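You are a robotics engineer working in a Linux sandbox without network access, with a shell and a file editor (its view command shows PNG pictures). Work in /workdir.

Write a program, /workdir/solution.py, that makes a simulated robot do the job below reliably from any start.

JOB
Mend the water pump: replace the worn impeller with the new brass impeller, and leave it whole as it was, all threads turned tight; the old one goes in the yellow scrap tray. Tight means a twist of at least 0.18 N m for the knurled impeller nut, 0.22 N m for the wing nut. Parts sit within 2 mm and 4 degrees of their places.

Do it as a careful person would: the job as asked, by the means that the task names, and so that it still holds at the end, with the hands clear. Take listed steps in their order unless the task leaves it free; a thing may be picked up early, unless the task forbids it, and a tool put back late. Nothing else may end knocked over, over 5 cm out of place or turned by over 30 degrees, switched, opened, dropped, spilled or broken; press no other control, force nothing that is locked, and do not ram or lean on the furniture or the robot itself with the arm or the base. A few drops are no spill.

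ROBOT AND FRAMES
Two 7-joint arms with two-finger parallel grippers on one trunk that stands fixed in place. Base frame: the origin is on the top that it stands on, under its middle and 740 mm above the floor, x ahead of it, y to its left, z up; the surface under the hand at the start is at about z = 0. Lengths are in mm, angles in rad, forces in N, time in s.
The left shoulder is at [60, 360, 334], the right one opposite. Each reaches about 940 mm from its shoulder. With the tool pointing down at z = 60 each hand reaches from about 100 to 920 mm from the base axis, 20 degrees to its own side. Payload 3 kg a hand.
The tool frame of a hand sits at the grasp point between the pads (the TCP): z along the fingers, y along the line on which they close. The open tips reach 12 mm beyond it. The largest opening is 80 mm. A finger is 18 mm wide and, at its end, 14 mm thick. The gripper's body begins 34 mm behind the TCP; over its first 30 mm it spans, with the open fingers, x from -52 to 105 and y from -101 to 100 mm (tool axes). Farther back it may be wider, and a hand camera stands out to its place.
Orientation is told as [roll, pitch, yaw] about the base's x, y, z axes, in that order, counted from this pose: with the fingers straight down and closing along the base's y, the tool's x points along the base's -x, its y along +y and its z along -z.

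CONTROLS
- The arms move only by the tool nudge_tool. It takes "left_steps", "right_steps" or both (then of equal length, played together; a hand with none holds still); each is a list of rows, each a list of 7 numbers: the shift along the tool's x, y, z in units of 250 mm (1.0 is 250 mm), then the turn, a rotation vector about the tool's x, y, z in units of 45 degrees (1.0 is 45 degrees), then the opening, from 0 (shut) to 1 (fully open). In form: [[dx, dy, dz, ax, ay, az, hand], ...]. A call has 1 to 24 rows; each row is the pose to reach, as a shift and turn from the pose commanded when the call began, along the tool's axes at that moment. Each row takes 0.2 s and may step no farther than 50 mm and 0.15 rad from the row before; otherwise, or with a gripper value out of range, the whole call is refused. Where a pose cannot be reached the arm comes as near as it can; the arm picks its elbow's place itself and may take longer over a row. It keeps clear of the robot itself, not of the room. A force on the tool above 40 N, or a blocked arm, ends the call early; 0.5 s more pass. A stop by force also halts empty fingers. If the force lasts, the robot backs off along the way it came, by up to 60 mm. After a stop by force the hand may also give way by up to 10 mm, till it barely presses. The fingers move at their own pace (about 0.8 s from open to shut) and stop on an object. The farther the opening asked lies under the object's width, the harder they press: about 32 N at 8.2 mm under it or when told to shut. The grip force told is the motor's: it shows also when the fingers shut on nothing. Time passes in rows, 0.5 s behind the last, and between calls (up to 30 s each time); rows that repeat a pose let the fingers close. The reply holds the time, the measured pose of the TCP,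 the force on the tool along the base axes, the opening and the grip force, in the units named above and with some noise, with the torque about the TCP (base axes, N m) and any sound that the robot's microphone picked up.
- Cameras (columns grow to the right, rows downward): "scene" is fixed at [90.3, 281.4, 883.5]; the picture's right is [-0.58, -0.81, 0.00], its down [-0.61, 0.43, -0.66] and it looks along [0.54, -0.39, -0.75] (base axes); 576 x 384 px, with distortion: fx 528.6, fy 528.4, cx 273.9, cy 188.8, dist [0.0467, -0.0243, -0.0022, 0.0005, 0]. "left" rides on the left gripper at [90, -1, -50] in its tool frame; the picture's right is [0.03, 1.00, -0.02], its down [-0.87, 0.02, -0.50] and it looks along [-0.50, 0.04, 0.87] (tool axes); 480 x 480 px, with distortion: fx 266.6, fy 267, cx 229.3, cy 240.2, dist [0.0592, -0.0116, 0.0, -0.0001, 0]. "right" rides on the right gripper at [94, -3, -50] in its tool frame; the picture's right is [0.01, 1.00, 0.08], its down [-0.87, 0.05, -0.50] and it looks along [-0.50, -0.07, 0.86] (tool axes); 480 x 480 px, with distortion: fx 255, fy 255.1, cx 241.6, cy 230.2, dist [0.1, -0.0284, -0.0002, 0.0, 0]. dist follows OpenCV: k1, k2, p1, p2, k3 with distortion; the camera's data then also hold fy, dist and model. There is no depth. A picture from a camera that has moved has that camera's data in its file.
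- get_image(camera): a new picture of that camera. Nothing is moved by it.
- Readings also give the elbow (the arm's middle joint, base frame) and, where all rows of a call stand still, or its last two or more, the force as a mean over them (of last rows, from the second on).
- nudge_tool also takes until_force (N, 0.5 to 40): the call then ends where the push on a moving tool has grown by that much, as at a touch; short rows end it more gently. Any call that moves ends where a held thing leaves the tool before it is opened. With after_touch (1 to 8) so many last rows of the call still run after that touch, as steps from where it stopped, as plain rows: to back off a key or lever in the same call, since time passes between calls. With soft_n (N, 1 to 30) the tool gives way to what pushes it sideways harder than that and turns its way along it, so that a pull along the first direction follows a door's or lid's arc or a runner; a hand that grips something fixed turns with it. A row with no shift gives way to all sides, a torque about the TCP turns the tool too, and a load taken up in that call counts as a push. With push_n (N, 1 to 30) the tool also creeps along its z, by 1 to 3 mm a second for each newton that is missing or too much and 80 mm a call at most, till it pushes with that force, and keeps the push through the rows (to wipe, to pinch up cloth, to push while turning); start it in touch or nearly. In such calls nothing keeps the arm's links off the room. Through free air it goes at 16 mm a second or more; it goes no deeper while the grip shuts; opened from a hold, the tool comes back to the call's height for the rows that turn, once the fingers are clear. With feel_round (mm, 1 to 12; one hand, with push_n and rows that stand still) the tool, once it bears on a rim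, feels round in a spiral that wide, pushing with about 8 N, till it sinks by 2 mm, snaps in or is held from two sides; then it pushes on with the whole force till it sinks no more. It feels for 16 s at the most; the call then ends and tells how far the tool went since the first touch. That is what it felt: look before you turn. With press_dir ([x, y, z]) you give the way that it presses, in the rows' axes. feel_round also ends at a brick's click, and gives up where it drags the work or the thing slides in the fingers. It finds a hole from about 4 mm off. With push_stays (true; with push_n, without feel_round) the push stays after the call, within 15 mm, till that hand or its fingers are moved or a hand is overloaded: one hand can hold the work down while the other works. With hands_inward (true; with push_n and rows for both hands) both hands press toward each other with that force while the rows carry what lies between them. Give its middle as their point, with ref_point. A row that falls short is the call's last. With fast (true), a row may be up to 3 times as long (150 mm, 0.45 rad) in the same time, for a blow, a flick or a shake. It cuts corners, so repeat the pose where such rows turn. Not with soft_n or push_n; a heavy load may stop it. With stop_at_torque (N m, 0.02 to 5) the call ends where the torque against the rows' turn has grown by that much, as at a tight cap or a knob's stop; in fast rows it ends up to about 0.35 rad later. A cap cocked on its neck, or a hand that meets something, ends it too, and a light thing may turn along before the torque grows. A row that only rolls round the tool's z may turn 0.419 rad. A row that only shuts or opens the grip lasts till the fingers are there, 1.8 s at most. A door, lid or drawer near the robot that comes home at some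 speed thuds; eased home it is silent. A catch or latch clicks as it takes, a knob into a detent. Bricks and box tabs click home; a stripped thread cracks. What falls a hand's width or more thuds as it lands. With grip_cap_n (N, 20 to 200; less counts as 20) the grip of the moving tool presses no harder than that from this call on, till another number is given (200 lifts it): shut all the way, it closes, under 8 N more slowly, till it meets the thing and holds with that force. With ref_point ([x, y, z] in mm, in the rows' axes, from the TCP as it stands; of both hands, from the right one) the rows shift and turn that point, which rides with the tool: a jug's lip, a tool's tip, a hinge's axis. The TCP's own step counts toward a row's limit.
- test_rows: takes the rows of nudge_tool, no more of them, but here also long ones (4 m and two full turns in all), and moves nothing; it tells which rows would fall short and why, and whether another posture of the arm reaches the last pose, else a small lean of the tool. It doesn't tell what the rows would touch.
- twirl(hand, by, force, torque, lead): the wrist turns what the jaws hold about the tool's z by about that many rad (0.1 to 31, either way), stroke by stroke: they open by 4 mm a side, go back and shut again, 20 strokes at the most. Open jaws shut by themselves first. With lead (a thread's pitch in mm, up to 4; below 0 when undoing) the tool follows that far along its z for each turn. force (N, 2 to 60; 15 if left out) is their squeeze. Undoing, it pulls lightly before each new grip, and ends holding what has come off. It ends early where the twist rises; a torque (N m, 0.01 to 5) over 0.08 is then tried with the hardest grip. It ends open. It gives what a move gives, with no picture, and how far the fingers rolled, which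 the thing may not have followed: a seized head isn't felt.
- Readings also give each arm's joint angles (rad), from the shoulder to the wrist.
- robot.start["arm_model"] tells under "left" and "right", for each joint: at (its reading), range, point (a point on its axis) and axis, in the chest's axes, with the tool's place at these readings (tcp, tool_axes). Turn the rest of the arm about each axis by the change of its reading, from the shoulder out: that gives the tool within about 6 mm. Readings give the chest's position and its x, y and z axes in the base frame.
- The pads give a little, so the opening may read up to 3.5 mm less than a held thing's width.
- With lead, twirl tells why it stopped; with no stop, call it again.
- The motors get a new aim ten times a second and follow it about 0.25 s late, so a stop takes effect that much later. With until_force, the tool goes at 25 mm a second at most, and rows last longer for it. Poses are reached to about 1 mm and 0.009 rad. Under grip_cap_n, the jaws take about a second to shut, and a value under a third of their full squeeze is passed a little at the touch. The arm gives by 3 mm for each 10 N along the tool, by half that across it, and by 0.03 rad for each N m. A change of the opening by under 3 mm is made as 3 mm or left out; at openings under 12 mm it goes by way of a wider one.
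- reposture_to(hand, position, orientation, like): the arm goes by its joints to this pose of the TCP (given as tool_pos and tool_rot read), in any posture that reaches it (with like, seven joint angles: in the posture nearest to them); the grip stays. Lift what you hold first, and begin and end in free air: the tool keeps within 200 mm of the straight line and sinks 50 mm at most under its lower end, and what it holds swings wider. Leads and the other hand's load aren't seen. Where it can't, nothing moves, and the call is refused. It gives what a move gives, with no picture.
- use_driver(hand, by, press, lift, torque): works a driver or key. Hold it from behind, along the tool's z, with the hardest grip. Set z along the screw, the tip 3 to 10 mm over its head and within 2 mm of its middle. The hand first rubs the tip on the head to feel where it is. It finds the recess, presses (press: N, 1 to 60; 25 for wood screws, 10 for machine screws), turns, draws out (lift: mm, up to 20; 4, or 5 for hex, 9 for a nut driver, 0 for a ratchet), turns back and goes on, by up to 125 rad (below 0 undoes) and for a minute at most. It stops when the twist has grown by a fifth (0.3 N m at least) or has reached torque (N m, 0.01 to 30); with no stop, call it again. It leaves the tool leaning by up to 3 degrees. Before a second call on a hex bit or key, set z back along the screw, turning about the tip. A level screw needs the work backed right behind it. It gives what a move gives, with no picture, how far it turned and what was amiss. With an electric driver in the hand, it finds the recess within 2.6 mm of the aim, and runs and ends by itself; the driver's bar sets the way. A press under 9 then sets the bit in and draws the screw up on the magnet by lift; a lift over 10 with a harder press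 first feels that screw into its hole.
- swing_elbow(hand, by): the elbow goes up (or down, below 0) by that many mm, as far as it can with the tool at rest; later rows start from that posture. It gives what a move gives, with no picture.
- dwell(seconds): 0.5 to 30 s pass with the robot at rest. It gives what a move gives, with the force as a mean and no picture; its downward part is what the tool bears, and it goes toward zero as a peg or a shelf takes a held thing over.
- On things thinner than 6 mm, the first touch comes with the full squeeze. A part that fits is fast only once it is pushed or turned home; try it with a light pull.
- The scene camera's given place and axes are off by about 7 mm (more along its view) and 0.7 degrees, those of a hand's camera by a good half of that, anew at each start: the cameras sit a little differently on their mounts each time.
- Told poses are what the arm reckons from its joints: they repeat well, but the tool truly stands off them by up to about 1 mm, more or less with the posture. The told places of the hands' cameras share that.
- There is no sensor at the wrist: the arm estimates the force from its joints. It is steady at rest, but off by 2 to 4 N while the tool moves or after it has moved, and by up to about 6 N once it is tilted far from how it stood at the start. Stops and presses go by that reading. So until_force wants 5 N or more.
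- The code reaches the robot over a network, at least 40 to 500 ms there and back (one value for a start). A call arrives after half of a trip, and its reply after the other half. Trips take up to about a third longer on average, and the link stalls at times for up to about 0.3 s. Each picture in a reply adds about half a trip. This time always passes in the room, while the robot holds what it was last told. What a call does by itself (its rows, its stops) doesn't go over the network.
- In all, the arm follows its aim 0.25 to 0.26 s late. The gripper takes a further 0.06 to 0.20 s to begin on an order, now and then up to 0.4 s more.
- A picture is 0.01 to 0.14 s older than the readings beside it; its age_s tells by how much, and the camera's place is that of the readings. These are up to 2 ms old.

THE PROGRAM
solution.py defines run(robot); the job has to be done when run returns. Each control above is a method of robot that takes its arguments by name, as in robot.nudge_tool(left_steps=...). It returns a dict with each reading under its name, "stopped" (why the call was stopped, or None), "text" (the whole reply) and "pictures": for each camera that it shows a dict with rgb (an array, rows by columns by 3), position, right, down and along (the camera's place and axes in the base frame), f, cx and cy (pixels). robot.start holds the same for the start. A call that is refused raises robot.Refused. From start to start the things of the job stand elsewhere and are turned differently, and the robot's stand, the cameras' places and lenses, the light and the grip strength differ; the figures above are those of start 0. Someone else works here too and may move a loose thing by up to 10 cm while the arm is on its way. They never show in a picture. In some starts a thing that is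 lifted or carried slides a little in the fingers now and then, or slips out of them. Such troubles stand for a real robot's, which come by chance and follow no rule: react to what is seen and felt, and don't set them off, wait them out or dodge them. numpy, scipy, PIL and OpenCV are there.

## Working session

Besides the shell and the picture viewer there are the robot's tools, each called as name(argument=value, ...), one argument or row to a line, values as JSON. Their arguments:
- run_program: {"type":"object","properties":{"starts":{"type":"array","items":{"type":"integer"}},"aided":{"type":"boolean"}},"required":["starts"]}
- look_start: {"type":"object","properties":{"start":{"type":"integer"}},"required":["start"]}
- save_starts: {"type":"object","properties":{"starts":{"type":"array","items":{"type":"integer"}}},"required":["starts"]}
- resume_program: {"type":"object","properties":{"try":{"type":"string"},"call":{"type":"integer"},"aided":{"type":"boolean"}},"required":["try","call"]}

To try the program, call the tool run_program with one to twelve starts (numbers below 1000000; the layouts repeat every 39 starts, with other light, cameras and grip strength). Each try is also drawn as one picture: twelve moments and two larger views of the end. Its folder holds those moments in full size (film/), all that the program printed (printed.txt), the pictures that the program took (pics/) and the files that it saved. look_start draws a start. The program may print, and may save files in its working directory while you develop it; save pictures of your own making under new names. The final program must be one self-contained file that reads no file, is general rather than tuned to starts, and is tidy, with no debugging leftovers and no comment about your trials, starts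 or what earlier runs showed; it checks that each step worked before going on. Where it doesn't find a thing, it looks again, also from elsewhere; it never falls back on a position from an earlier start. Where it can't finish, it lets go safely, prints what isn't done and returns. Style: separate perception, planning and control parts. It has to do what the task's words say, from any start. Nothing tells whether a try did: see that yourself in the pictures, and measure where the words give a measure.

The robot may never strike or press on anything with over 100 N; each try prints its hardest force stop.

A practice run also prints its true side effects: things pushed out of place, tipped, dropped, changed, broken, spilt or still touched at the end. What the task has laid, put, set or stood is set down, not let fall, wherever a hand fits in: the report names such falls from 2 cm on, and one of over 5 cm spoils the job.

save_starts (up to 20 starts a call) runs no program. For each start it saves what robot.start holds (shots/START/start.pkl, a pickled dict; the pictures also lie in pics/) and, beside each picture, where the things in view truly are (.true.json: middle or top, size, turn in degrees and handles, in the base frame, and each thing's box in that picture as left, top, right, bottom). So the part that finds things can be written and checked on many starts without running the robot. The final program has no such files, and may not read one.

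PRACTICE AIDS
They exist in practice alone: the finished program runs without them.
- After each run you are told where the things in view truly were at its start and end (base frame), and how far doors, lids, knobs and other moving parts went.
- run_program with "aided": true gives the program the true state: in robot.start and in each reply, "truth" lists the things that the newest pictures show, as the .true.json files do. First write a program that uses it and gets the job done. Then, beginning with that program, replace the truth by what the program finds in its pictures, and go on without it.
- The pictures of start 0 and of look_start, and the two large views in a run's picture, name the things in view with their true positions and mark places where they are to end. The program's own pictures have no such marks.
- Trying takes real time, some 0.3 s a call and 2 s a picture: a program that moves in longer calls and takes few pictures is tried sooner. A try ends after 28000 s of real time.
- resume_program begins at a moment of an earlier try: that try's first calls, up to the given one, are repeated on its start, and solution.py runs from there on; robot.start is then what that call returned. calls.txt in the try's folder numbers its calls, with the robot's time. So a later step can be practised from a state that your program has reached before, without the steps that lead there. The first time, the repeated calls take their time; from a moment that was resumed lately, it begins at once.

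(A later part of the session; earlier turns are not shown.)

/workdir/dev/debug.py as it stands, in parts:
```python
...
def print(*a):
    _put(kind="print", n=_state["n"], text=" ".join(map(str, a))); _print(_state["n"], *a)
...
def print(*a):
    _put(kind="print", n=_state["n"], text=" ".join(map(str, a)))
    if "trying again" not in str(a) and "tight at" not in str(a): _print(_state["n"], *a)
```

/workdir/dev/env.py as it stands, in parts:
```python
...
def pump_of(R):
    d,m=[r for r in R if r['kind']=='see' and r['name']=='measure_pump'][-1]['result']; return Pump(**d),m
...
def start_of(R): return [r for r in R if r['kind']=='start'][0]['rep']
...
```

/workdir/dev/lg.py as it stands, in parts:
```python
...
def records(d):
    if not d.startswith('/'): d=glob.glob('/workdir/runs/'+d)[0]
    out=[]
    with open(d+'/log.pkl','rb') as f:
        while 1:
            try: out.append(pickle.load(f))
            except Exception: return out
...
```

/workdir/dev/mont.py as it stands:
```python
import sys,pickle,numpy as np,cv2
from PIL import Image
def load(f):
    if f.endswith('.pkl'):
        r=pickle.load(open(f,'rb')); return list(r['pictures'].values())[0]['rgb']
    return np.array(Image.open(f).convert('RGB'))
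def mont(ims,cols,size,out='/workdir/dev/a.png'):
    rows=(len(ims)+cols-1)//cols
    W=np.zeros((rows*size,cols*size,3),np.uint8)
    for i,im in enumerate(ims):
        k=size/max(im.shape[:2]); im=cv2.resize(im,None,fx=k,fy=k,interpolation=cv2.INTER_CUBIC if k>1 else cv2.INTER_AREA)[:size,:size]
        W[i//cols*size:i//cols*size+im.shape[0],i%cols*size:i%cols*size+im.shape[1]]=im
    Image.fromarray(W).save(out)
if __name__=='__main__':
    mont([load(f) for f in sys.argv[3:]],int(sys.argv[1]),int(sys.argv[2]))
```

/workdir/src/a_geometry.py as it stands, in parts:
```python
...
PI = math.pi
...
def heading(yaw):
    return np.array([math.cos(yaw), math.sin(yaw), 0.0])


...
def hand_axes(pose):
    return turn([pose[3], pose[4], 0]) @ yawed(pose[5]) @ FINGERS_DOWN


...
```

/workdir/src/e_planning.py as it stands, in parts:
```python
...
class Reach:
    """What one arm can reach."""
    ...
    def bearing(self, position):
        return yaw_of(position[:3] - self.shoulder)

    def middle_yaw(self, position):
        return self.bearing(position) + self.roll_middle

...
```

```bash
cd /workdir/dev; python3 lg.py 032_start0 stop,print | grep -v TOUCH | grep -v "torque" | cut -c1-260 | head -20; python3 lg.py 033_start21 427 610 | grep -E "SEE inspect|seize/grip|put_aside/lower|release/grip|PRINT" | cut -c1-190
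```

```text
182 t347 set_down/dropping/grip [609.6 117.9 220.1] 0.283 0.316 0.656 F[ 0.  1. -1.] Mz0.38 w22.9 g0 HELD [ -76.5 -191.5   -9.3] tilt 0 heard: thud
182 PRINT dropped; trying again
302 t630 set_down/dropping/grip [537.7  82.3 219.8] -0.320 -0.016 0.534 F[ 0.  1. -1.] Mz0.17 w23.1 g0 HELD [-82.2  76.8 198. ] tilt 0 heard: thud
302 PRINT dropped; trying again
303 t631 pursue/recover/grip [537.7  82.3 219.7] -0.320 -0.016 0.534 F[-0.  1. -1.] Mz0.17 w0.0 g25 HELD [-82.2  76.8 197.9] tilt 0 heard: thud, thud, thud, thud
482 PRINT   FAIL the second wing nut was not found
504 t1144 set_down/dropping/grip [382.7  49.4 235.4] -0.002 0.000 0.168 F[-2.  0. -1.] Mz0.22 w54.2 g0 HELD [ -5.5   1.1 212.4] tilt 1 heard: thud
504 PRINT dropped; trying again
694 t1548 set_down/dropping/travel [584.2 -79.9 222. ] -0.428 -0.655 1.422 F[-4.  8.  4.] Mz-0.39 w22.7 g32 HELD [-0.3 -0.8  6.2] tilt 44 the right forearm leant on something, up to 204 N | hardest press of base, trunk or arm so far: 125 N | stopped in row 7 (
694 PRINT the arm was stopped on its way; trying again
695 t1550 pursue/recover/grip [585.  -83.1 220.8] -0.438 -0.644 1.419 F[-3. -0. -2.] Mz-0.07 w22.7 g32 HELD [-0.5 -0.1  5.7] tilt 44 the right forearm leant on something, up to 89 N | hardest press of base, trunk or arm so far: 125 N | stopped in row 1 (right 
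696 t1551 pursue/recover [585.1 -83.1 220.7] -0.438 -0.644 1.419 F[-2.  0. -1.] Mz0.03 w22.7 g32 HELD [ 0.8 -0.1  5.9] tilt 44 hardest press of base, trunk or arm so far: 125 N
697 t1557 reach_to/travel/swing_to [585.  -83.  220.5] -0.054 -0.759 0.831 F[-2.  2. -2.] Mz-0.12 w22.7 g32 HELD [0.  0.1 6.2] tilt 44 hardest press of base, trunk or arm so far: 125 N
698 t1560 carry/reach_to/travel [575.4 -66.4 220.9] -0.042 -0.623 0.829 F[-0.  3. -1.] Mz-0.16 w22.7 g33 HELD [-0. -0.  6.] tilt 36 the right forearm leant on something, up to 160 N | hardest press of base, trunk or arm so far: 125 N | stopped in row 3 (right 
698 PRINT the arm was stopped on its way; trying again
699 t1561 pursue/recover/grip [575.3 -66.4 220.8] -0.040 -0.623 0.829 F[-0.  3. -1.] Mz-0.17 w22.7 g32 HELD [-0.1 -0.1  6. ] tilt 36 hardest press of base, trunk or arm so far: 125 N
700 t1562 pursue/recover [575.3 -66.4 220.8] -0.042 -0.623 0.829 F[-0.  3. -1.] Mz-0.17 w22.7 g32 HELD [-0.1 -0.1  6. ] tilt 36 hardest press of base, trunk or arm so far: 125 N
701 t1566 reach_to/travel/swing_to [575.7 -66.1 220.3] -0.063 -0.623 0.866 F[-1.  0. -2.] Mz0.09 w22.7 g32 HELD [ 0.6 -0.   6.1] tilt 36 hardest press of base, trunk or arm so far: 125 N
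702 t1568 carry/reach_to/travel [ 574.2 -104.8  219.2] -0.005 0.004 0.787 F[-2.  2. -0.] Mz0.3 w22.7 g32 HELD [-0.4 -0.7  6.2] tilt 0 hardest press of base, trunk or arm so far: 125 N
703 t1576 carry/reach_to/travel [ 574.1 -104.3   34.1] -0.003 0.000 0.785 F[-2.  1. -2.] Mz0.22 w22.7 g32 HELD [ 0.6 -0.4  6.1] tilt 0 hardest press of base, trunk or arm so far: 125 N
427 PRINT it slipped out of the fingers; trying again
450 SEE inspect on_seat knurled nut 0.23 [ 677.  -208.3  156. ] rise -1.6 err [-32.   -6.3  20.6] dyaw -42.6 tilt 0/126
450 SEE inspect lying knurled nut 0.66 [ 717.4 -203.   153.3] rise -4.3 err [0.3 0.5 0.5] dyaw 37.0 tilt 129/126
456 t907 bring_out/seize/grip [ 715.  -202.6  160.5] -0.004 -0.024 -0.176 F[-2. -0.  2.] Mz0.23 w23.5 g44  
463 t924 bring_out/put_aside/lower [457.3 -18.5  18.8] 0.000 0.848 1.311 F[-2.  1.  2.] Mz0.31 w22.4 g44 HELD [ 6.4  0.4 14.5] tilt 72 stopped in row 13 (right hand): TOUCH
464 t925 put_aside/release/grip [457.5 -18.7  18.8] 0.000 0.847 1.311 F[-2.  0.  2.] Mz0.3 w34.4 g0 HELD [ 6.2  0.9 18.8] tilt 89 
487 SEE inspect standing knurled nut 0.18 [237.7 -38.3  -1.2] rise -158.8 err [-214.3   -2.3   -1.6] dyaw 0.4 tilt 0/89
487 SEE inspect lying knurled nut 0.33 [238.4 -36.6  -4.1] rise -161.7 err [-214.6   -0.8   -4.5] dyaw 0.3 tilt 5/89
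502 SEE inspect standing knurled nut 0.22 [451.9 -35.2  -1.4] rise -159.0 err [-0.1  0.8 -1.8] dyaw 0.4 tilt 0/89
502 SEE inspect lying knurled nut 0.41 [455.4 -25.7  10.5] rise -147.2 err [ 0.   0.3 -0.5] dyaw -3.6 tilt 90/89
509 t1023 bring_out/seize/grip [452.9 -29.4  12. ] 0.000 -0.021 1.508 F[-1. -1.  0.] Mz0.07 w25.0 g44  
516 t1040 bring_out/put_aside/lower [457.3 -18.7  14.6] 0.004 0.850 1.307 F[-1.  0.  1.] Mz0.33 w22.6 g44 HELD [ 6.9 -0.1  1.2] tilt 40 stopped in row 13 (right hand): TOUCH
517 t1041 put_aside/release/grip [457.3 -18.7  14.6] 0.004 0.850 1.307 F[-2. -0.  1.] Mz0.38 w34.6 g0 HELD [-9.5 -0.3 -3.8] tilt 0 
540 SEE inspect standing knurled nut 0.16 [237.5 -38.5  -1.4] rise -159.0 err [-222.5  -28.5   -0.7] dyaw -78.1 tilt 0/0
540 SEE inspect lying knurled nut 0.36 [236.9 -36.9  -5.2] rise -162.8 err [-223.1  -27.2   -4.5] dyaw -78.1 tilt 2/0
553 SEE inspect standing knurled nut 0.12 [232.9 -61.8  -1.3] rise -158.9 err [-227.1  -51.8   -0.7] dyaw -78.1 tilt 0/0
553 SEE inspect lying knurled nut 0.17 [242.6 -42.4   6.2] rise -151.4 err [-224.6  -34.4    3.8] dyaw 51.4 tilt 44/0
568 SEE inspect standing knurled nut 0.05 [225.4  31.7  -1.2] rise -158.8 err [-234.6   41.7   -0.6] dyaw -78.1 tilt 0/0
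568 SEE inspect lying knurled nut 0.15 [210.3  52.3  10. ] rise -147.6 err [-241.4   62.9   -6.5] dyaw 41.4 tilt 128/0
583 SEE inspect standing knurled nut 0.43 [459.3  -9.9  -1. ] rise -158.6 err [-0.7  0.1 -0.4] dyaw -78.1 tilt 0/0
583 SEE inspect lying knurled nut 0.42 [459.6 -10.1  -0.9] rise -158.5 err [-0.6  0.  -0.2] dyaw -78.1 tilt 1/0
596 t1207 take/seize/grip [ 677.3 -208.5  157.6] 0.000 0.002 1.082 F[0. 0. 3.] Mz0.1 w24.8 g44  
```

```bash
cd /workdir/dev; cat > elb2.py <<'E'
from env import *
R=records(sys.argv[1]); a,b=map(int,sys.argv[2:4])
for r in R:
    if r['kind']=='call' and a<=r['n']<=b and r['name']!='get_image':
        s=r['side']; re=Reach(start_of(R),s); p=r['pose']; be=re.bearing(p); side=heading(be+PI/2)
        e=np.array(r['rep'][s+'_elbow']); back=-hand_axes(p)[:,2]
        print(r['n'],r['name'][:5],'/'.join(r['stack'][-2:]),p[:3].round(),'back: out %.2f side %.2f roll %.2f'%(back@heading(be),back@side,p[5]-re.middle_yaw(p)),'elbow',e.round(),'off %d'%((e-re.shoulder)@side),np.array(r['rep'][s+'_joint angles']),len(r['kw'].get(s+'_steps',[])))
E
python3 elb2.py 032_start0 691 703; echo; python3 elb2.py 033_start30 530 548; echo;  python3 elb2.py 033_start21 451 467
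```

```text
691 nudge take/seize [704.  -4. 172.] back: out -0.00 side 0.00 roll -0.07 elbow [ 302. -230.  510.] off -3 [ 0.48  0.74  0.03  1.36 -0.03  1.04 -0.7 ] 5
692 nudge park/take [704.  -4. 180.] back: out -0.00 side 0.00 roll -0.07 elbow [ 300. -232.  515.] off -3 [ 0.48  0.73  0.03  1.35 -0.03  1.06 -0.7 ] 3
693 nudge dropping/travel [704.  -5. 192.] back: out -0.00 side 0.00 roll -0.07 elbow [ 295. -235.  523.] off -4 [ 0.48  0.7   0.04  1.33 -0.03  1.11 -0.7 ] 2
694 nudge dropping/travel [704.  -5. 221.] back: out -0.00 side 0.00 roll -0.07 elbow [ 257. -399.  591.] off -129 [-0.6   0.55  1.28  2.32  1.1  -0.31 -2.04] 7
695 nudge recover/grip [584. -80. 222.] back: out -0.66 side -0.20 roll -0.00 elbow [ 257. -398.  592.] off -126 [-0.6   0.55  1.28  2.33  1.1  -0.33 -2.04] 1
696 nudge pursue/recover [585. -83. 221.] back: out -0.66 side -0.18 roll -0.00 elbow [ 257. -398.  592.] off -125 [-0.6   0.55  1.28  2.33  1.1  -0.33 -2.04] 1
697 repos travel/swing_to [585. -83. 221.] back: out -0.66 side -0.18 roll -0.00 elbow [ 227. -320.  612.] off -42 [ 0.24  0.3  -0.    2.29 -1.2  -0.37  0.73] 0
698 nudge reach_to/travel [585. -83. 220.] back: out -0.66 side -0.18 roll -0.46 elbow [ 228. -381.  613.] off -96 [-0.51  0.35  0.89  2.36 -0.84 -0.01  0.29] 6
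699 nudge recover/grip [575. -66. 221.] back: out -0.57 side -0.14 roll -0.49 elbow [ 229. -381.  613.] off -101 [-0.51  0.35  0.89  2.36 -0.84 -0.01  0.29] 1
700 nudge pursue/recover [575. -66. 221.] back: out -0.57 side -0.14 roll -0.49 elbow [ 228. -381.  613.] off -101 [-0.51  0.35  0.89  2.36 -0.84 -0.01  0.29] 1
701 repos travel/swing_to [575. -66. 221.] back: out -0.57 side -0.14 roll -0.49 elbow [ 174. -279.  629.] off 14 [ 0.59  0.19  0.03  2.3   1.17  0.08 -1.37] 0
702 nudge reach_to/travel [576. -66. 220.] back: out -0.57 side -0.14 roll -0.46 elbow [ 182. -273.  624.] off 15 [ 0.81  0.23 -0.36  2.1   0.1   0.83 -0.39] 5
703 nudge reach_to/travel [ 574. -105.  219.] back: out 0.00 side 0.01 roll -0.46 elbow [ 258. -211.  547.] off 45 [ 0.73  0.61 -0.24  2.09  0.3   0.47 -0.53] 10

531 nudge reach_to/travel [568. 325.  76.] back: out -0.00 side -0.00 roll -2.09 elbow [147. 354. 649.] off 0 [ 0.03  0.02  0.04  2.33 -0.    0.79 -2.87] 7
532 repos travel/swing_to [568. 326. 232.] back: out -0.00 side -0.00 roll -2.09 elbow [148. 354. 648.] off 0 [ 0.04  0.02  0.03  2.33  0.    0.8  -1.97] 0
533 nudge reach_to/travel [567. 325. 232.] back: out 0.00 side 0.00 roll -1.18 elbow [189. 365. 634.] off 13 [-0.04  0.15  0.01  2.13  0.4   1.09 -2.29] 3
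534 nudge reach_to/travel [580. 322. 233.] back: out 0.15 side 0.36 roll -1.17 elbow [267. 362. 586.] off 17 [-0.01  0.43  0.    2.16  0.5   0.81 -2.44] 8
535 nudge reach_to/travel [580. 322.  85.] back: out 0.15 side 0.36 roll -1.18 elbow [290. 364. 566.] off 20 [-0.02  0.53  0.02  2.14  0.53  0.74 -2.48] 2
536 nudge bring_out/lower [580. 322.  45.] back: out 0.15 side 0.36 roll -1.18 elbow [307. 366. 548.] off 23 [-0.04  0.6   0.04  2.12  0.54  0.69 -2.5 ] 23
537 nudge seize/grip [580. 323.  14.] back: out 0.15 side 0.36 roll -1.18 elbow [307. 366. 548.] off 23 [-0.04  0.6   0.04  2.12  0.54  0.69 -2.5 ] 1
538 nudge bring_out/seize [580. 323.  14.] back: out 0.15 side 0.36 roll -1.18 elbow [304. 366. 551.] off 23 [-0.04  0.59  0.04  2.12  0.54  0.69 -2.5 ] 5
539 nudge reach_to/travel [580. 322.  19.] back: out 0.15 side 0.36 roll -1.18 elbow [188. 365. 634.] off 14 [-0.04  0.15  0.01  2.13  0.4   1.09 -2.29] 9
540 repos travel/swing_to [579. 323. 232.] back: out 0.15 side 0.36 roll -1.18 elbow [188. 368. 634.] off 16 [-0.11  0.15  0.07  2.13  0.38  1.09 -3.4 ] 0
541 nudge reach_to/travel [580. 322. 233.] back: out 0.15 side 0.36 roll -2.29 elbow [138. 547. 590.] off 192 [-1.6   0.62  1.54  2.48 -2.21  0.45 -1.4 ] 8
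542 nudge reach_to/travel [588. 329. 232.] back: out -0.75 side -0.04 roll -2.30 elbow [211. 599. 498.] off 247 [-1.28  0.92  1.14  2.43 -2.64  0.68 -1.23] 7
543 nudge reach_to/travel [589. 329.  93.] back: out -0.75 side -0.05 roll -2.30 elbow [237. 610. 448.] off 260 [-1.18  1.07  1.    2.36 -2.8   0.74 -1.19] 4
544 nudge put_aside/lower [589. 329.  28.] back: out -0.75 side -0.04 roll -2.30 elbow [241. 612. 435.] off 262 [-1.17  1.1   0.98  2.34 -2.83  0.76 -1.19] 13
545 nudge release/grip [589. 328.  13.] back: out -0.75 side -0.04 roll -2.30 elbow [241. 612. 435.] off 262 [-1.17  1.1   0.98  2.34 -2.83  0.76 -1.19] 1
546 nudge put_aside/release [589. 328.  13.] back: out -0.75 side -0.04 roll -2.30 elbow [233. 608. 457.] off 258 [-1.2   1.04  1.02  2.37 -2.77  0.73 -1.19] 4
547 nudge look/travel [588. 329.  38.] back: out -0.75 side -0.04 roll -2.30 elbow [139. 539. 596.] off 183 [-1.59  0.59  1.54  2.47 -2.22  0.42 -1.37] 8
548 repos travel/swing_to [588. 329. 232.] back: out -0.75 side -0.04 roll -2.30 elbow [173. 355. 641.] off 1 [ 0.02  0.1   0.03  2.14  0.    0.9  -2.99] 0

451 nudge reach_to/travel [ 716. -215.  213.] back: out -0.00 side 0.00 roll -2.07 elbow [ 271. -312.  579.] off 1 [ 0.23  0.47 -0.01  1.68  0.01  0.99  1.29] 1
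452 repos travel/swing_to [ 716. -215.  232.] back: out -0.00 side 0.00 roll -2.07 elbow [ 271. -314.  579.] off 0 [ 0.21  0.47  0.    1.68 -0.    0.99  0.42] 0
453 nudge reach_to/travel [ 716. -215.  232.] back: out -0.00 side 0.00 roll -1.20 elbow [ 269. -310.  580.] off 3 [ 0.23  0.46  0.01  1.69 -0.02  0.97  0.42] 1
454 nudge reach_to/travel [ 715. -203.  232.] back: out -0.02 side 0.01 roll -1.20 elbow [ 285. -306.  564.] off 0 [ 0.23  0.53  0.01  1.72 -0.02  0.87  0.43] 3
455 nudge bring_out/lower [ 715. -203.  180.] back: out -0.02 side 0.01 roll -1.20 elbow [ 292. -305.  557.] off 0 [ 0.23  0.56  0.01  1.73 -0.01  0.83  0.42] 23
456 nudge seize/grip [ 715. -202.  160.] back: out -0.02 side 0.00 roll -1.20 elbow [ 292. -304.  557.] off 0 [ 0.23  0.56  0.01  1.73 -0.02  0.83  0.43] 1
457 nudge bring_out/seize [ 715. -203.  160.] back: out -0.02 side 0.01 roll -1.20 elbow [ 289. -305.  560.] off 0 [ 0.23  0.55  0.01  1.73 -0.02  0.84  0.43] 5
458 nudge reach_to/travel [ 715. -202.  168.] back: out -0.02 side 0.01 roll -1.20 elbow [ 269. -310.  580.] off 0 [ 0.23  0.46  0.01  1.69 -0.02  0.97  0.43] 3
459 repos travel/swing_to [ 714. -202.  231.] back: out -0.02 side 0.01 roll -1.20 elbow [ 270. -311.  579.] off -1 [ 0.22  0.47  0.02  1.69 -0.02  0.97 -0.58] 0
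460 nudge reach_to/travel [ 715. -202.  232.] back: out -0.02 side 0.01 roll -0.19 elbow [ 222. -199.  568.] off 118 [ 0.72  0.52  0.16  1.62 -0.41  1.8  -0.34] 10
461 nudge reach_to/travel [457. -19. 232.] back: out 0.62 side 0.43 roll -0.18 elbow [ 257. -172.  514.] off 14 [ 0.72  0.73  0.15  1.65 -0.42  1.58 -0.26] 7
462 nudge reach_to/travel [458. -18.  94.] back: out 0.62 side 0.42 roll -0.18 elbow [ 272. -158.  479.] off 14 [ 0.72  0.86  0.14  1.61 -0.44  1.5  -0.23] 4
463 nudge put_aside/lower [458. -18.  32.] back: out 0.62 side 0.42 roll -0.18 elbow [ 275. -155.  470.] off 15 [ 0.72  0.89  0.14  1.59 -0.44  1.49 -0.23] 13
464 nudge release/grip [457. -18.  19.] back: out 0.62 side 0.42 roll -0.18 elbow [ 275. -155.  470.] off 15 [ 0.72  0.89  0.14  1.59 -0.44  1.49 -0.23] 1
465 nudge put_aside/release [458. -19.  19.] back: out 0.62 side 0.42 roll -0.18 elbow [ 269. -161.  486.] off 14 [ 0.72  0.83  0.14  1.62 -0.44  1.51 -0.24] 4
466 nudge look/travel [457. -19.  44.] back: out 0.62 side 0.42 roll -0.19 elbow [ 223. -201.  568.] off 14 [ 0.71  0.52  0.17  1.63 -0.41  1.8  -0.34] 8
467 repos travel/swing_to [457. -19. 232.] back: out 0.62 side 0.43 roll -0.19 elbow [ 118. -305.  651.] off 3 [ 0.7  -0.01  0.05  2.27  0.    0.88  1.46] 0
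```

```bash
cd /workdir/dev; cat > wall.py <<'E'
from env import *
for d in sum([sorted(glob.glob('/workdir/runs/'+a)) for a in sys.argv[1:]],[]):
    R=records(d)
    try: pump,_=pump_of(R)
    except Exception: continue
    n=heading(pump.yaw+PI/2); f=lambda p:(np.array(p)-pump.position)@n+385
    C=[r for r in R if r['kind']=='call' and r['name']!='get_image']
    w=min(C,key=lambda r:f(r['rep']['right_elbow'])); t=min(C[3:],key=lambda r:f(r['rep'][r['side']+'_tool_pos']))
    print(d[-11:],C[-1]['side'],'shoulder %d first %d elbow %d'%(f([60,-360,0]),f(start_of(R)['right_elbow']),f(w['rep']['right_elbow'])),w['n'],w['stack'][-3:],'tool %d'%f(t['pose'][:3]),t['n'],t['stack'][-4:-2],any('leant' in r['rep']['text'] for r in C))
E
python3 wall.py '033*' '032*' '027*'
```

```text
033_start10 left shoulder 164 first 174 elbow 141 1 ['use', 'fold_away', 'swing_to'] tool 275 459 ['scrap', 'put_in_tray'] False
033_start11 right shoulder 207 first 202 elbow 204 1 ['use', 'fold_away', 'swing_to'] tool 414 9 ['circle', 'look'] False
033_start12 right shoulder 244 first 251 elbow 164 402 ['reach_to', 'travel', 'swing_to'] tool 385 773 ['look'] False
033_start13 right shoulder 195 first 202 elbow 161 449 ['reach_to', 'travel', 'swing_to'] tool 385 792 ['look'] False
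033_start21 right shoulder 216 first 218 elbow 142 546 ['inspect', 'reach_to', 'travel'] tool 385 947 ['look'] False
/033_start3 right shoulder 244 first 249 elbow 199 308 ['park', 'unscrew', 'spin'] tool 192 392 ['set_down', 'carry'] False
033_start30 left shoulder 196 first 202 elbow 180 3 ['find_pump', 'look', 'travel'] tool 109 734 ['inspect', 'reach_to'] False
033_start33 right shoulder 233 first 217 elbow 182 617 ['look', 'travel', 'swing_to'] tool 384 799 ['look'] False
/033_start4 right shoulder 215 first 218 elbow 176 244 ['unscrew', 'spin', 'grip'] tool 176 119 ['find', 'see_on_pump'] False
/033_start6 right shoulder 174 first 184 elbow 152 475 ['reach_to', 'travel', 'swing_to'] tool 162 404 ['park', 'take'] False
/033_start7 left shoulder 145 first 144 elbow 149 2 ['look', 'travel', 'swing_to'] tool 273 382 ['scrap', 'put_in_tray'] False
/033_start8 left shoulder 155 first 168 elbow 116 40 ['park', 'unscrew', 'spin'] tool 173 201 ['find', 'see_on_pump'] False
/032_start0 right shoulder 145 first 153 elbow 73 694 ['set_down', 'dropping', 'travel'] tool 170 408 ['inspect', 'reach_to'] True
032_start14 right shoulder 263 first 269 elbow 130 201 ['look', 'travel', 'swing_to'] tool 212 197 ['inspect', 'reach_to'] True
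/032_start2 right shoulder 157 first 155 elbow 87 451 ['look', 'travel', 'swing_to'] tool 143 229 ['find', 'hunt'] False
032_start21 right shoulder 215 first 216 elbow 148 309 ['look', 'travel', 'swing_to'] tool 441 677 ['look'] False
032_start28 left shoulder 211 first 221 elbow 187 1 ['use', 'fold_away', 'swing_to'] tool 223 398 ['hunt', 'inspect'] False
032_start33 right shoulder 233 first 217 elbow 176 701 ['inspect', 'reach_to', 'travel'] tool 187 567 ['inspect', 'reach_to'] False
/032_start5 left shoulder 205 first 206 elbow 200 41 ['park', 'unscrew', 'spin'] tool 155 269 ['pursue', 'park'] False
/032_start7 left shoulder 144 first 144 elbow 148 2 ['look', 'travel', 'swing_to'] tool 190 368 ['inspect', 'reach_to'] False
/027_start1 right shoulder 225 first 234 elbow 157 359 ['see_on_pump', 'look', 'travel'] tool 187 348 ['set_down', 'carry'] False
027_start12 right shoulder 244 first 252 elbow 116 349 ['put_in_tray', 'look', 'travel'] tool 301 364 ['find', 'see_on_bench'] False
027_start17 left shoulder 200 first 210 elbow 181 94 ['find', 'see_on_bench', 'grip'] tool 271 362 ['scrap', 'put_in_tray'] False
027_start21 right shoulder 216 first 217 elbow 191 57 ['look', 'travel', 'swing_to'] tool 418 9 ['circle', 'look'] False
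027_start25 right shoulder 252 first 254 elbow 217 289 ['take', 'unscrew', 'spin'] tool 384 815 ['look'] False
027_start29 right shoulder 235 first 235 elbow 140 297 ['put_in_tray', 'look', 'travel'] tool 385 597 ['look'] False
027_start30 left shoulder 196 first 201 elbow 180 2 ['look', 'travel', 'swing_to'] tool 331 342 ['scrap', 'put_in_tray'] False
027_start33 right shoulder 232 first 216 elbow 189 69 ['look', 'travel', 'swing_to'] tool 339 62 ['survey', 'circle'] False
027_start38 right shoulder 223 first 228 elbow 116 352 ['put_in_tray', 'look', 'travel'] tool 385 685 ['look'] False
/027_start5 left shoulder 205 first 206 elbow 199 1 ['use', 'fold_away', 'swing_to'] tool 155 648 ['find', 'see_on_bench'] False
/027_start7 left shoulder 145 first 145 elbow 149 2 ['look', 'travel', 'swing_to'] tool 381 53 ['circle', 'look'] False
/027_start9 right shoulder 168 first 173 elbow 79 401 ['put_in_tray', 'look', 'travel'] tool 384 741 ['look'] True
```

```bash
cd /workdir/dev; python3 - <<'E'
from env import *
for d in sorted(glob.glob('/workdir/runs/0[23]*')):
    try: R=records(d)
    except Exception: continue
    for r in R:
        if r['kind']=='call' and r['name']!='get_image':
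            for l in r['rep']['text'].split('\n'):
                if 'leant' in l or 'blocked' in l or 'struck' in l: print(d[-11:],r['n'],r['stack'][-3:],l[:150])
E
python3 elb2.py 032_start14 186 204; echo; python3 elb2.py 032_start2 446 453; python3 - <<'E'
from env import *
R=records('033_start8')
for r in R:
    if r['kind']=='call' and r['name']!='get_image' and r['n'] in (1,2,3,5,10,20,25,30,35,40,50,100,200,400): print(r['n'],r['rep']['right_elbow'],r['rep']['right_joint angles'],r['rep']['right_tool_pos'])
E
```

```text
025_start12 72 ['unscrew', 'spin', 'command'] the right forearm leant on something, up to 156 N
025_start12 72 ['unscrew', 'spin', 'command'] stopped in row 9 (right hand): the arm was blocked (hand on something outside); the commanded pose is now the measured one
025_start12 73 ['unscrew', 'grip', 'command'] the right forearm leant on something, up to 32 N
025_start12 74 ['look', 'travel', 'command'] the right forearm leant on something, up to 26 N
025_start12 74 ['look', 'travel', 'command'] stopped in row 1 (right hand): the arm was blocked; the commanded pose is now the measured one
025_start12 76 ['park', 'recover', 'command'] the right forearm leant on something, up to 11 N
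025_start12 76 ['park', 'recover', 'command'] stopped in row 3 (right hand): the arm was blocked; the commanded pose is now the measured one
025_start12 77 ['look', 'travel', 'command'] the right forearm leant on something, up to 12 N
025_start12 78 ['look', 'travel', 'command'] the right forearm leant on something, up to 10 N
025_start12 87 ['unscrew', 'spin', 'command'] the right forearm leant on something, up to 59 N
025_start12 87 ['unscrew', 'spin', 'command'] stopped in row 9 (right hand): the arm was blocked (forearm on something outside); the commanded pose is now the measured one
025_start12 90 ['look', 'travel', 'command'] the right forearm leant on something, up to 41 N
025_start12 90 ['look', 'travel', 'command'] stopped in row 4 (right hand): the arm was blocked (forearm on something outside); the commanded pose is now the measured one
025_start12 93 ['look', 'travel', 'command'] the right forearm leant on something, up to 23 N
025_start12 93 ['look', 'travel', 'command'] stopped in row 3 (right hand): the arm was blocked (forearm on something outside); the commanded pose is now the measured one
025_start12 94 ['recover', 'grip', 'command'] the right forearm leant on something, up to 10 N
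025_start12 96 ['look', 'travel', 'command'] the right forearm leant on something, up to 51 N
025_start12 96 ['look', 'travel', 'command'] stopped in row 1 (right hand): the arm was blocked (forearm on something outside); the commanded pose is now the measured one
025_start12 97 ['recover', 'grip', 'command'] the right forearm leant on something, up to 7 N
025_start12 99 ['look', 'travel', 'command'] the right forearm leant on something, up to 44 N
025_start12 99 ['look', 'travel', 'command'] stopped in row 1 (right hand): the arm was blocked (forearm on something outside); the commanded pose is now the measured one
025_start12 111 ['unscrew', 'spin', 'command'] the right forearm leant on something, up to 26 N
025_start12 111 ['unscrew', 'spin', 'command'] stopped in row 5 (right hand): the arm was blocked (forearm on something outside); the commanded pose is now the measured one
025_start12 112 ['unscrew', 'grip', 'command'] the right forearm leant on something, up to 24 N
025_start12 113 ['look', 'travel', 'command'] the right forearm leant on something, up to 22 N
025_start12 113 ['look', 'travel', 'command'] stopped in row 1 (right hand): the arm was blocked; the commanded pose is now the measured one
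025_start12 115 ['park', 'recover', 'command'] the right forearm leant on something, up to 12 N
025_start12 115 ['park', 'recover', 'command'] stopped in row 3 (right hand): the arm was blocked; the commanded pose is now the measured one
025_start12 116 ['look', 'travel', 'command'] the right forearm leant on something, up to 21 N
025_start12 116 ['look', 'travel', 'command'] stopped in row 1 (right hand): the arm was blocked; the commanded pose is now the measured one
025_start12 118 ['park', 'recover', 'command'] the right forearm leant on something, up to 19 N
025_start12 119 ['look', 'travel', 'command'] the right forearm leant on something, up to 10 N
025_start12 128 ['unscrew', 'spin', 'command'] the right forearm leant on something, up to 61 N
025_start12 128 ['unscrew', 'spin', 'command'] stopped in row 3 (right hand): the arm was blocked (forearm on something outside); the commanded pose is now the measured one
/027_start9 391 ['put_in_tray', 'look', 'travel'] the right forearm leant on something, up to 38 N
/027_start9 391 ['put_in_tray', 'look', 'travel'] stopped in row 13 (right hand): the arm was blocked (forearm on something outside); the commanded pose is now the measured one
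/027_start9 396 ['put_in_tray', 'look', 'travel'] the right forearm leant on something, up to 24 N
/027_start9 396 ['put_in_tray', 'look', 'travel'] stopped in row 13 (right hand): the arm was blocked; the commanded pose is now the measured one
/032_start0 694 ['set_down', 'dropping', 'travel'] the right forearm leant on something, up to 204 N
/032_start0 695 ['pursue', 'recover', 'grip'] the right forearm leant on something, up to 89 N
/032_start0 695 ['pursue', 'recover', 'grip'] stopped in row 1 (right hand): the arm was blocked (forearm on something outside); the commanded pose is now the measured one
/032_start0 698 ['carry', 'reach_to', 'travel'] the right forearm leant on something, up to 160 N
/032_start0 698 ['carry', 'reach_to', 'travel'] stopped in row 3 (right hand): the arm was blocked (forearm on something outside); the commanded pose is now the measured one
032_start14 718 ['park', 'bring_out', 'lower'] the right wrist leant on something, up to 12 N
032_start14 719 ['bring_out', 'seize', 'grip'] the right wrist leant on something, up to 23 N
032_start14 720 ['park', 'bring_out', 'seize'] the right wrist leant on something, up to 18 N
187 repos travel/swing_to [ 406. -240.  273.] back: out -0.00 side 0.00 roll -2.28 elbow [ -42. -386.  643.] off 9 [ 0.25 -0.58  0.    2.79  0.    0.93 -0.06] 0
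189 repos travel/swing_to [ 389. -275.  273.] back: out 0.00 side -0.00 roll -0.73 elbow [ -11. -373.  653.] off 5 [ 0.18 -0.48  0.    2.71 -0.    0.91 -1.59] 0
191 repos travel/swing_to [ 423. -294.  273.] back: out 0.00 side 0.00 roll 0.81 elbow [  22. -370.  658.] off -3 [ 0.25 -0.38 -0.    2.63  0.    0.89 -3.  ] 0
193 repos travel/swing_to [ 446. -263.  273.] back: out 0.00 side -0.00 roll 2.21 elbow [  65. -363.  661.] off -4 [-0.14 -0.24 -0.02  2.56 -0.    0.82 -2.88] 0
195 repos travel/swing_to [ 485. -431.  252.] back: out -0.00 side -0.00 roll 2.09 elbow [  89. -363.  659.] off 1 [-0.17 -0.17  0.02  2.48  0.    0.82 -0.76] 0
197 repos travel/swing_to [ 510. -427.  252.] back: out -0.00 side 0.00 roll -0.02 elbow [  83. -361.  660.] off 2 [-0.27 -0.19  0.07  2.51  0.02  0.82  1.27] 0
199 repos travel/swing_to [ 499. -451.  252.] back: out -0.00 side -0.00 roll -2.07 elbow [  -6. -467.  635.] off -117 [ 1.05 -0.65  0.04  2.84  0.02  0.95  1.48] 0
201 repos travel/swing_to [211. -74. 273.] back: out -0.00 side 0.00 roll -2.29 elbow [ -29. -490.  620.] off 18 [ 0.98 -0.76  0.01  2.91  0.02  0.99 -0.07] 0
203 repos travel/swing_to [ 223. -110.  273.] back: out -0.00 side -0.00 roll -0.73 elbow [ -14. -456.  637.] off 9 [ 0.91 -0.64 -0.    2.83  0.    0.95 -1.6 ] 0

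447 repos travel/swing_to [ 681. -239.  221.] back: out 0.00 side -0.00 roll -0.02 elbow [ 243. -331.  603.] off -6 [ 0.16  0.35 -0.01  1.89 -0.    0.9   1.29] 0
449 repos travel/swing_to [ 678. -264.  221.] back: out -0.00 side 0.00 roll -2.07 elbow [  -8. -426.  647.] off -54 [ 0.79 -0.55  0.03  2.87  0.02  0.82  1.46] 0
451 repos travel/swing_to [ 286. -117.  239.] back: out 0.00 side -0.00 roll -2.26 elbow [ -22. -442.  639.] off 3 [ 0.77 -0.62 -0.01  2.92 -0.01  0.84 -0.05] 0
453 repos travel/swing_to [ 288. -143.  239.] back: out -0.00 side -0.00 roll -0.73 elbow [  -9. -420.  648.] off 3 [ 0.71 -0.54 -0.01  2.86 -0.01  0.82 -1.57] 0
1 [51.1, -348.1, 660.0] [0.229, -0.271, 0.166, 2.107, 0.045, 1.3, 0.377] [496.2, -167.8, 430.1]
2 [312.0, -231.2, 496.1] [0.461, 0.798, 0.045, 0.757, -0.031, 1.569, 0.012] [732.2, -8.9, 380.2]
3 [314.1, -229.8, 493.0] [0.461, 0.806, 0.044, 0.757, -0.033, 1.569, 0.014] [732.4, -9.0, 372.1]
5 [-105.0, -429.9, 607.0] [0.407, -0.836, 0.005, 2.147, 0.003, 1.826, -0.01] [297.9, -255.3, 578.6]
10 [-105.0, -429.9, 607.0] [0.403, -0.834, 0.007, 2.147, 0.003, 1.826, -0.003] [297.9, -255.2, 578.5]
20 [-105.0, -429.9, 607.0] [0.403, -0.834, 0.007, 2.147, 0.003, 1.826, -0.003] [297.9, -255.3, 578.5]
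35 [-105.0, -429.9, 607.0] [0.403, -0.834, 0.007, 2.147, 0.003, 1.826, -0.003] [297.9, -255.3, 578.5]
40 [-105.1, -430.0, 607.0] [0.403, -0.834, 0.007, 2.147, 0.003, 1.826, -0.003] [297.9, -255.3, 578.5]
50 [-105.0, -428.9, 607.0] [0.401, -0.834, 0.007, 2.147, 0.003, 1.826, -0.003] [297.9, -255.3, 578.5]
100 [-105.0, -428.9, 607.0] [0.4, -0.834, 0.007, 2.147, 0.005, 1.826, -0.005] [297.9, -255.3, 578.5]
400 [-104.9, -428.0, 606.9] [0.394, -0.834, 0.01, 2.147, 0.007, 1.826, -0.009] [297.9, -255.3, 578.5]
```

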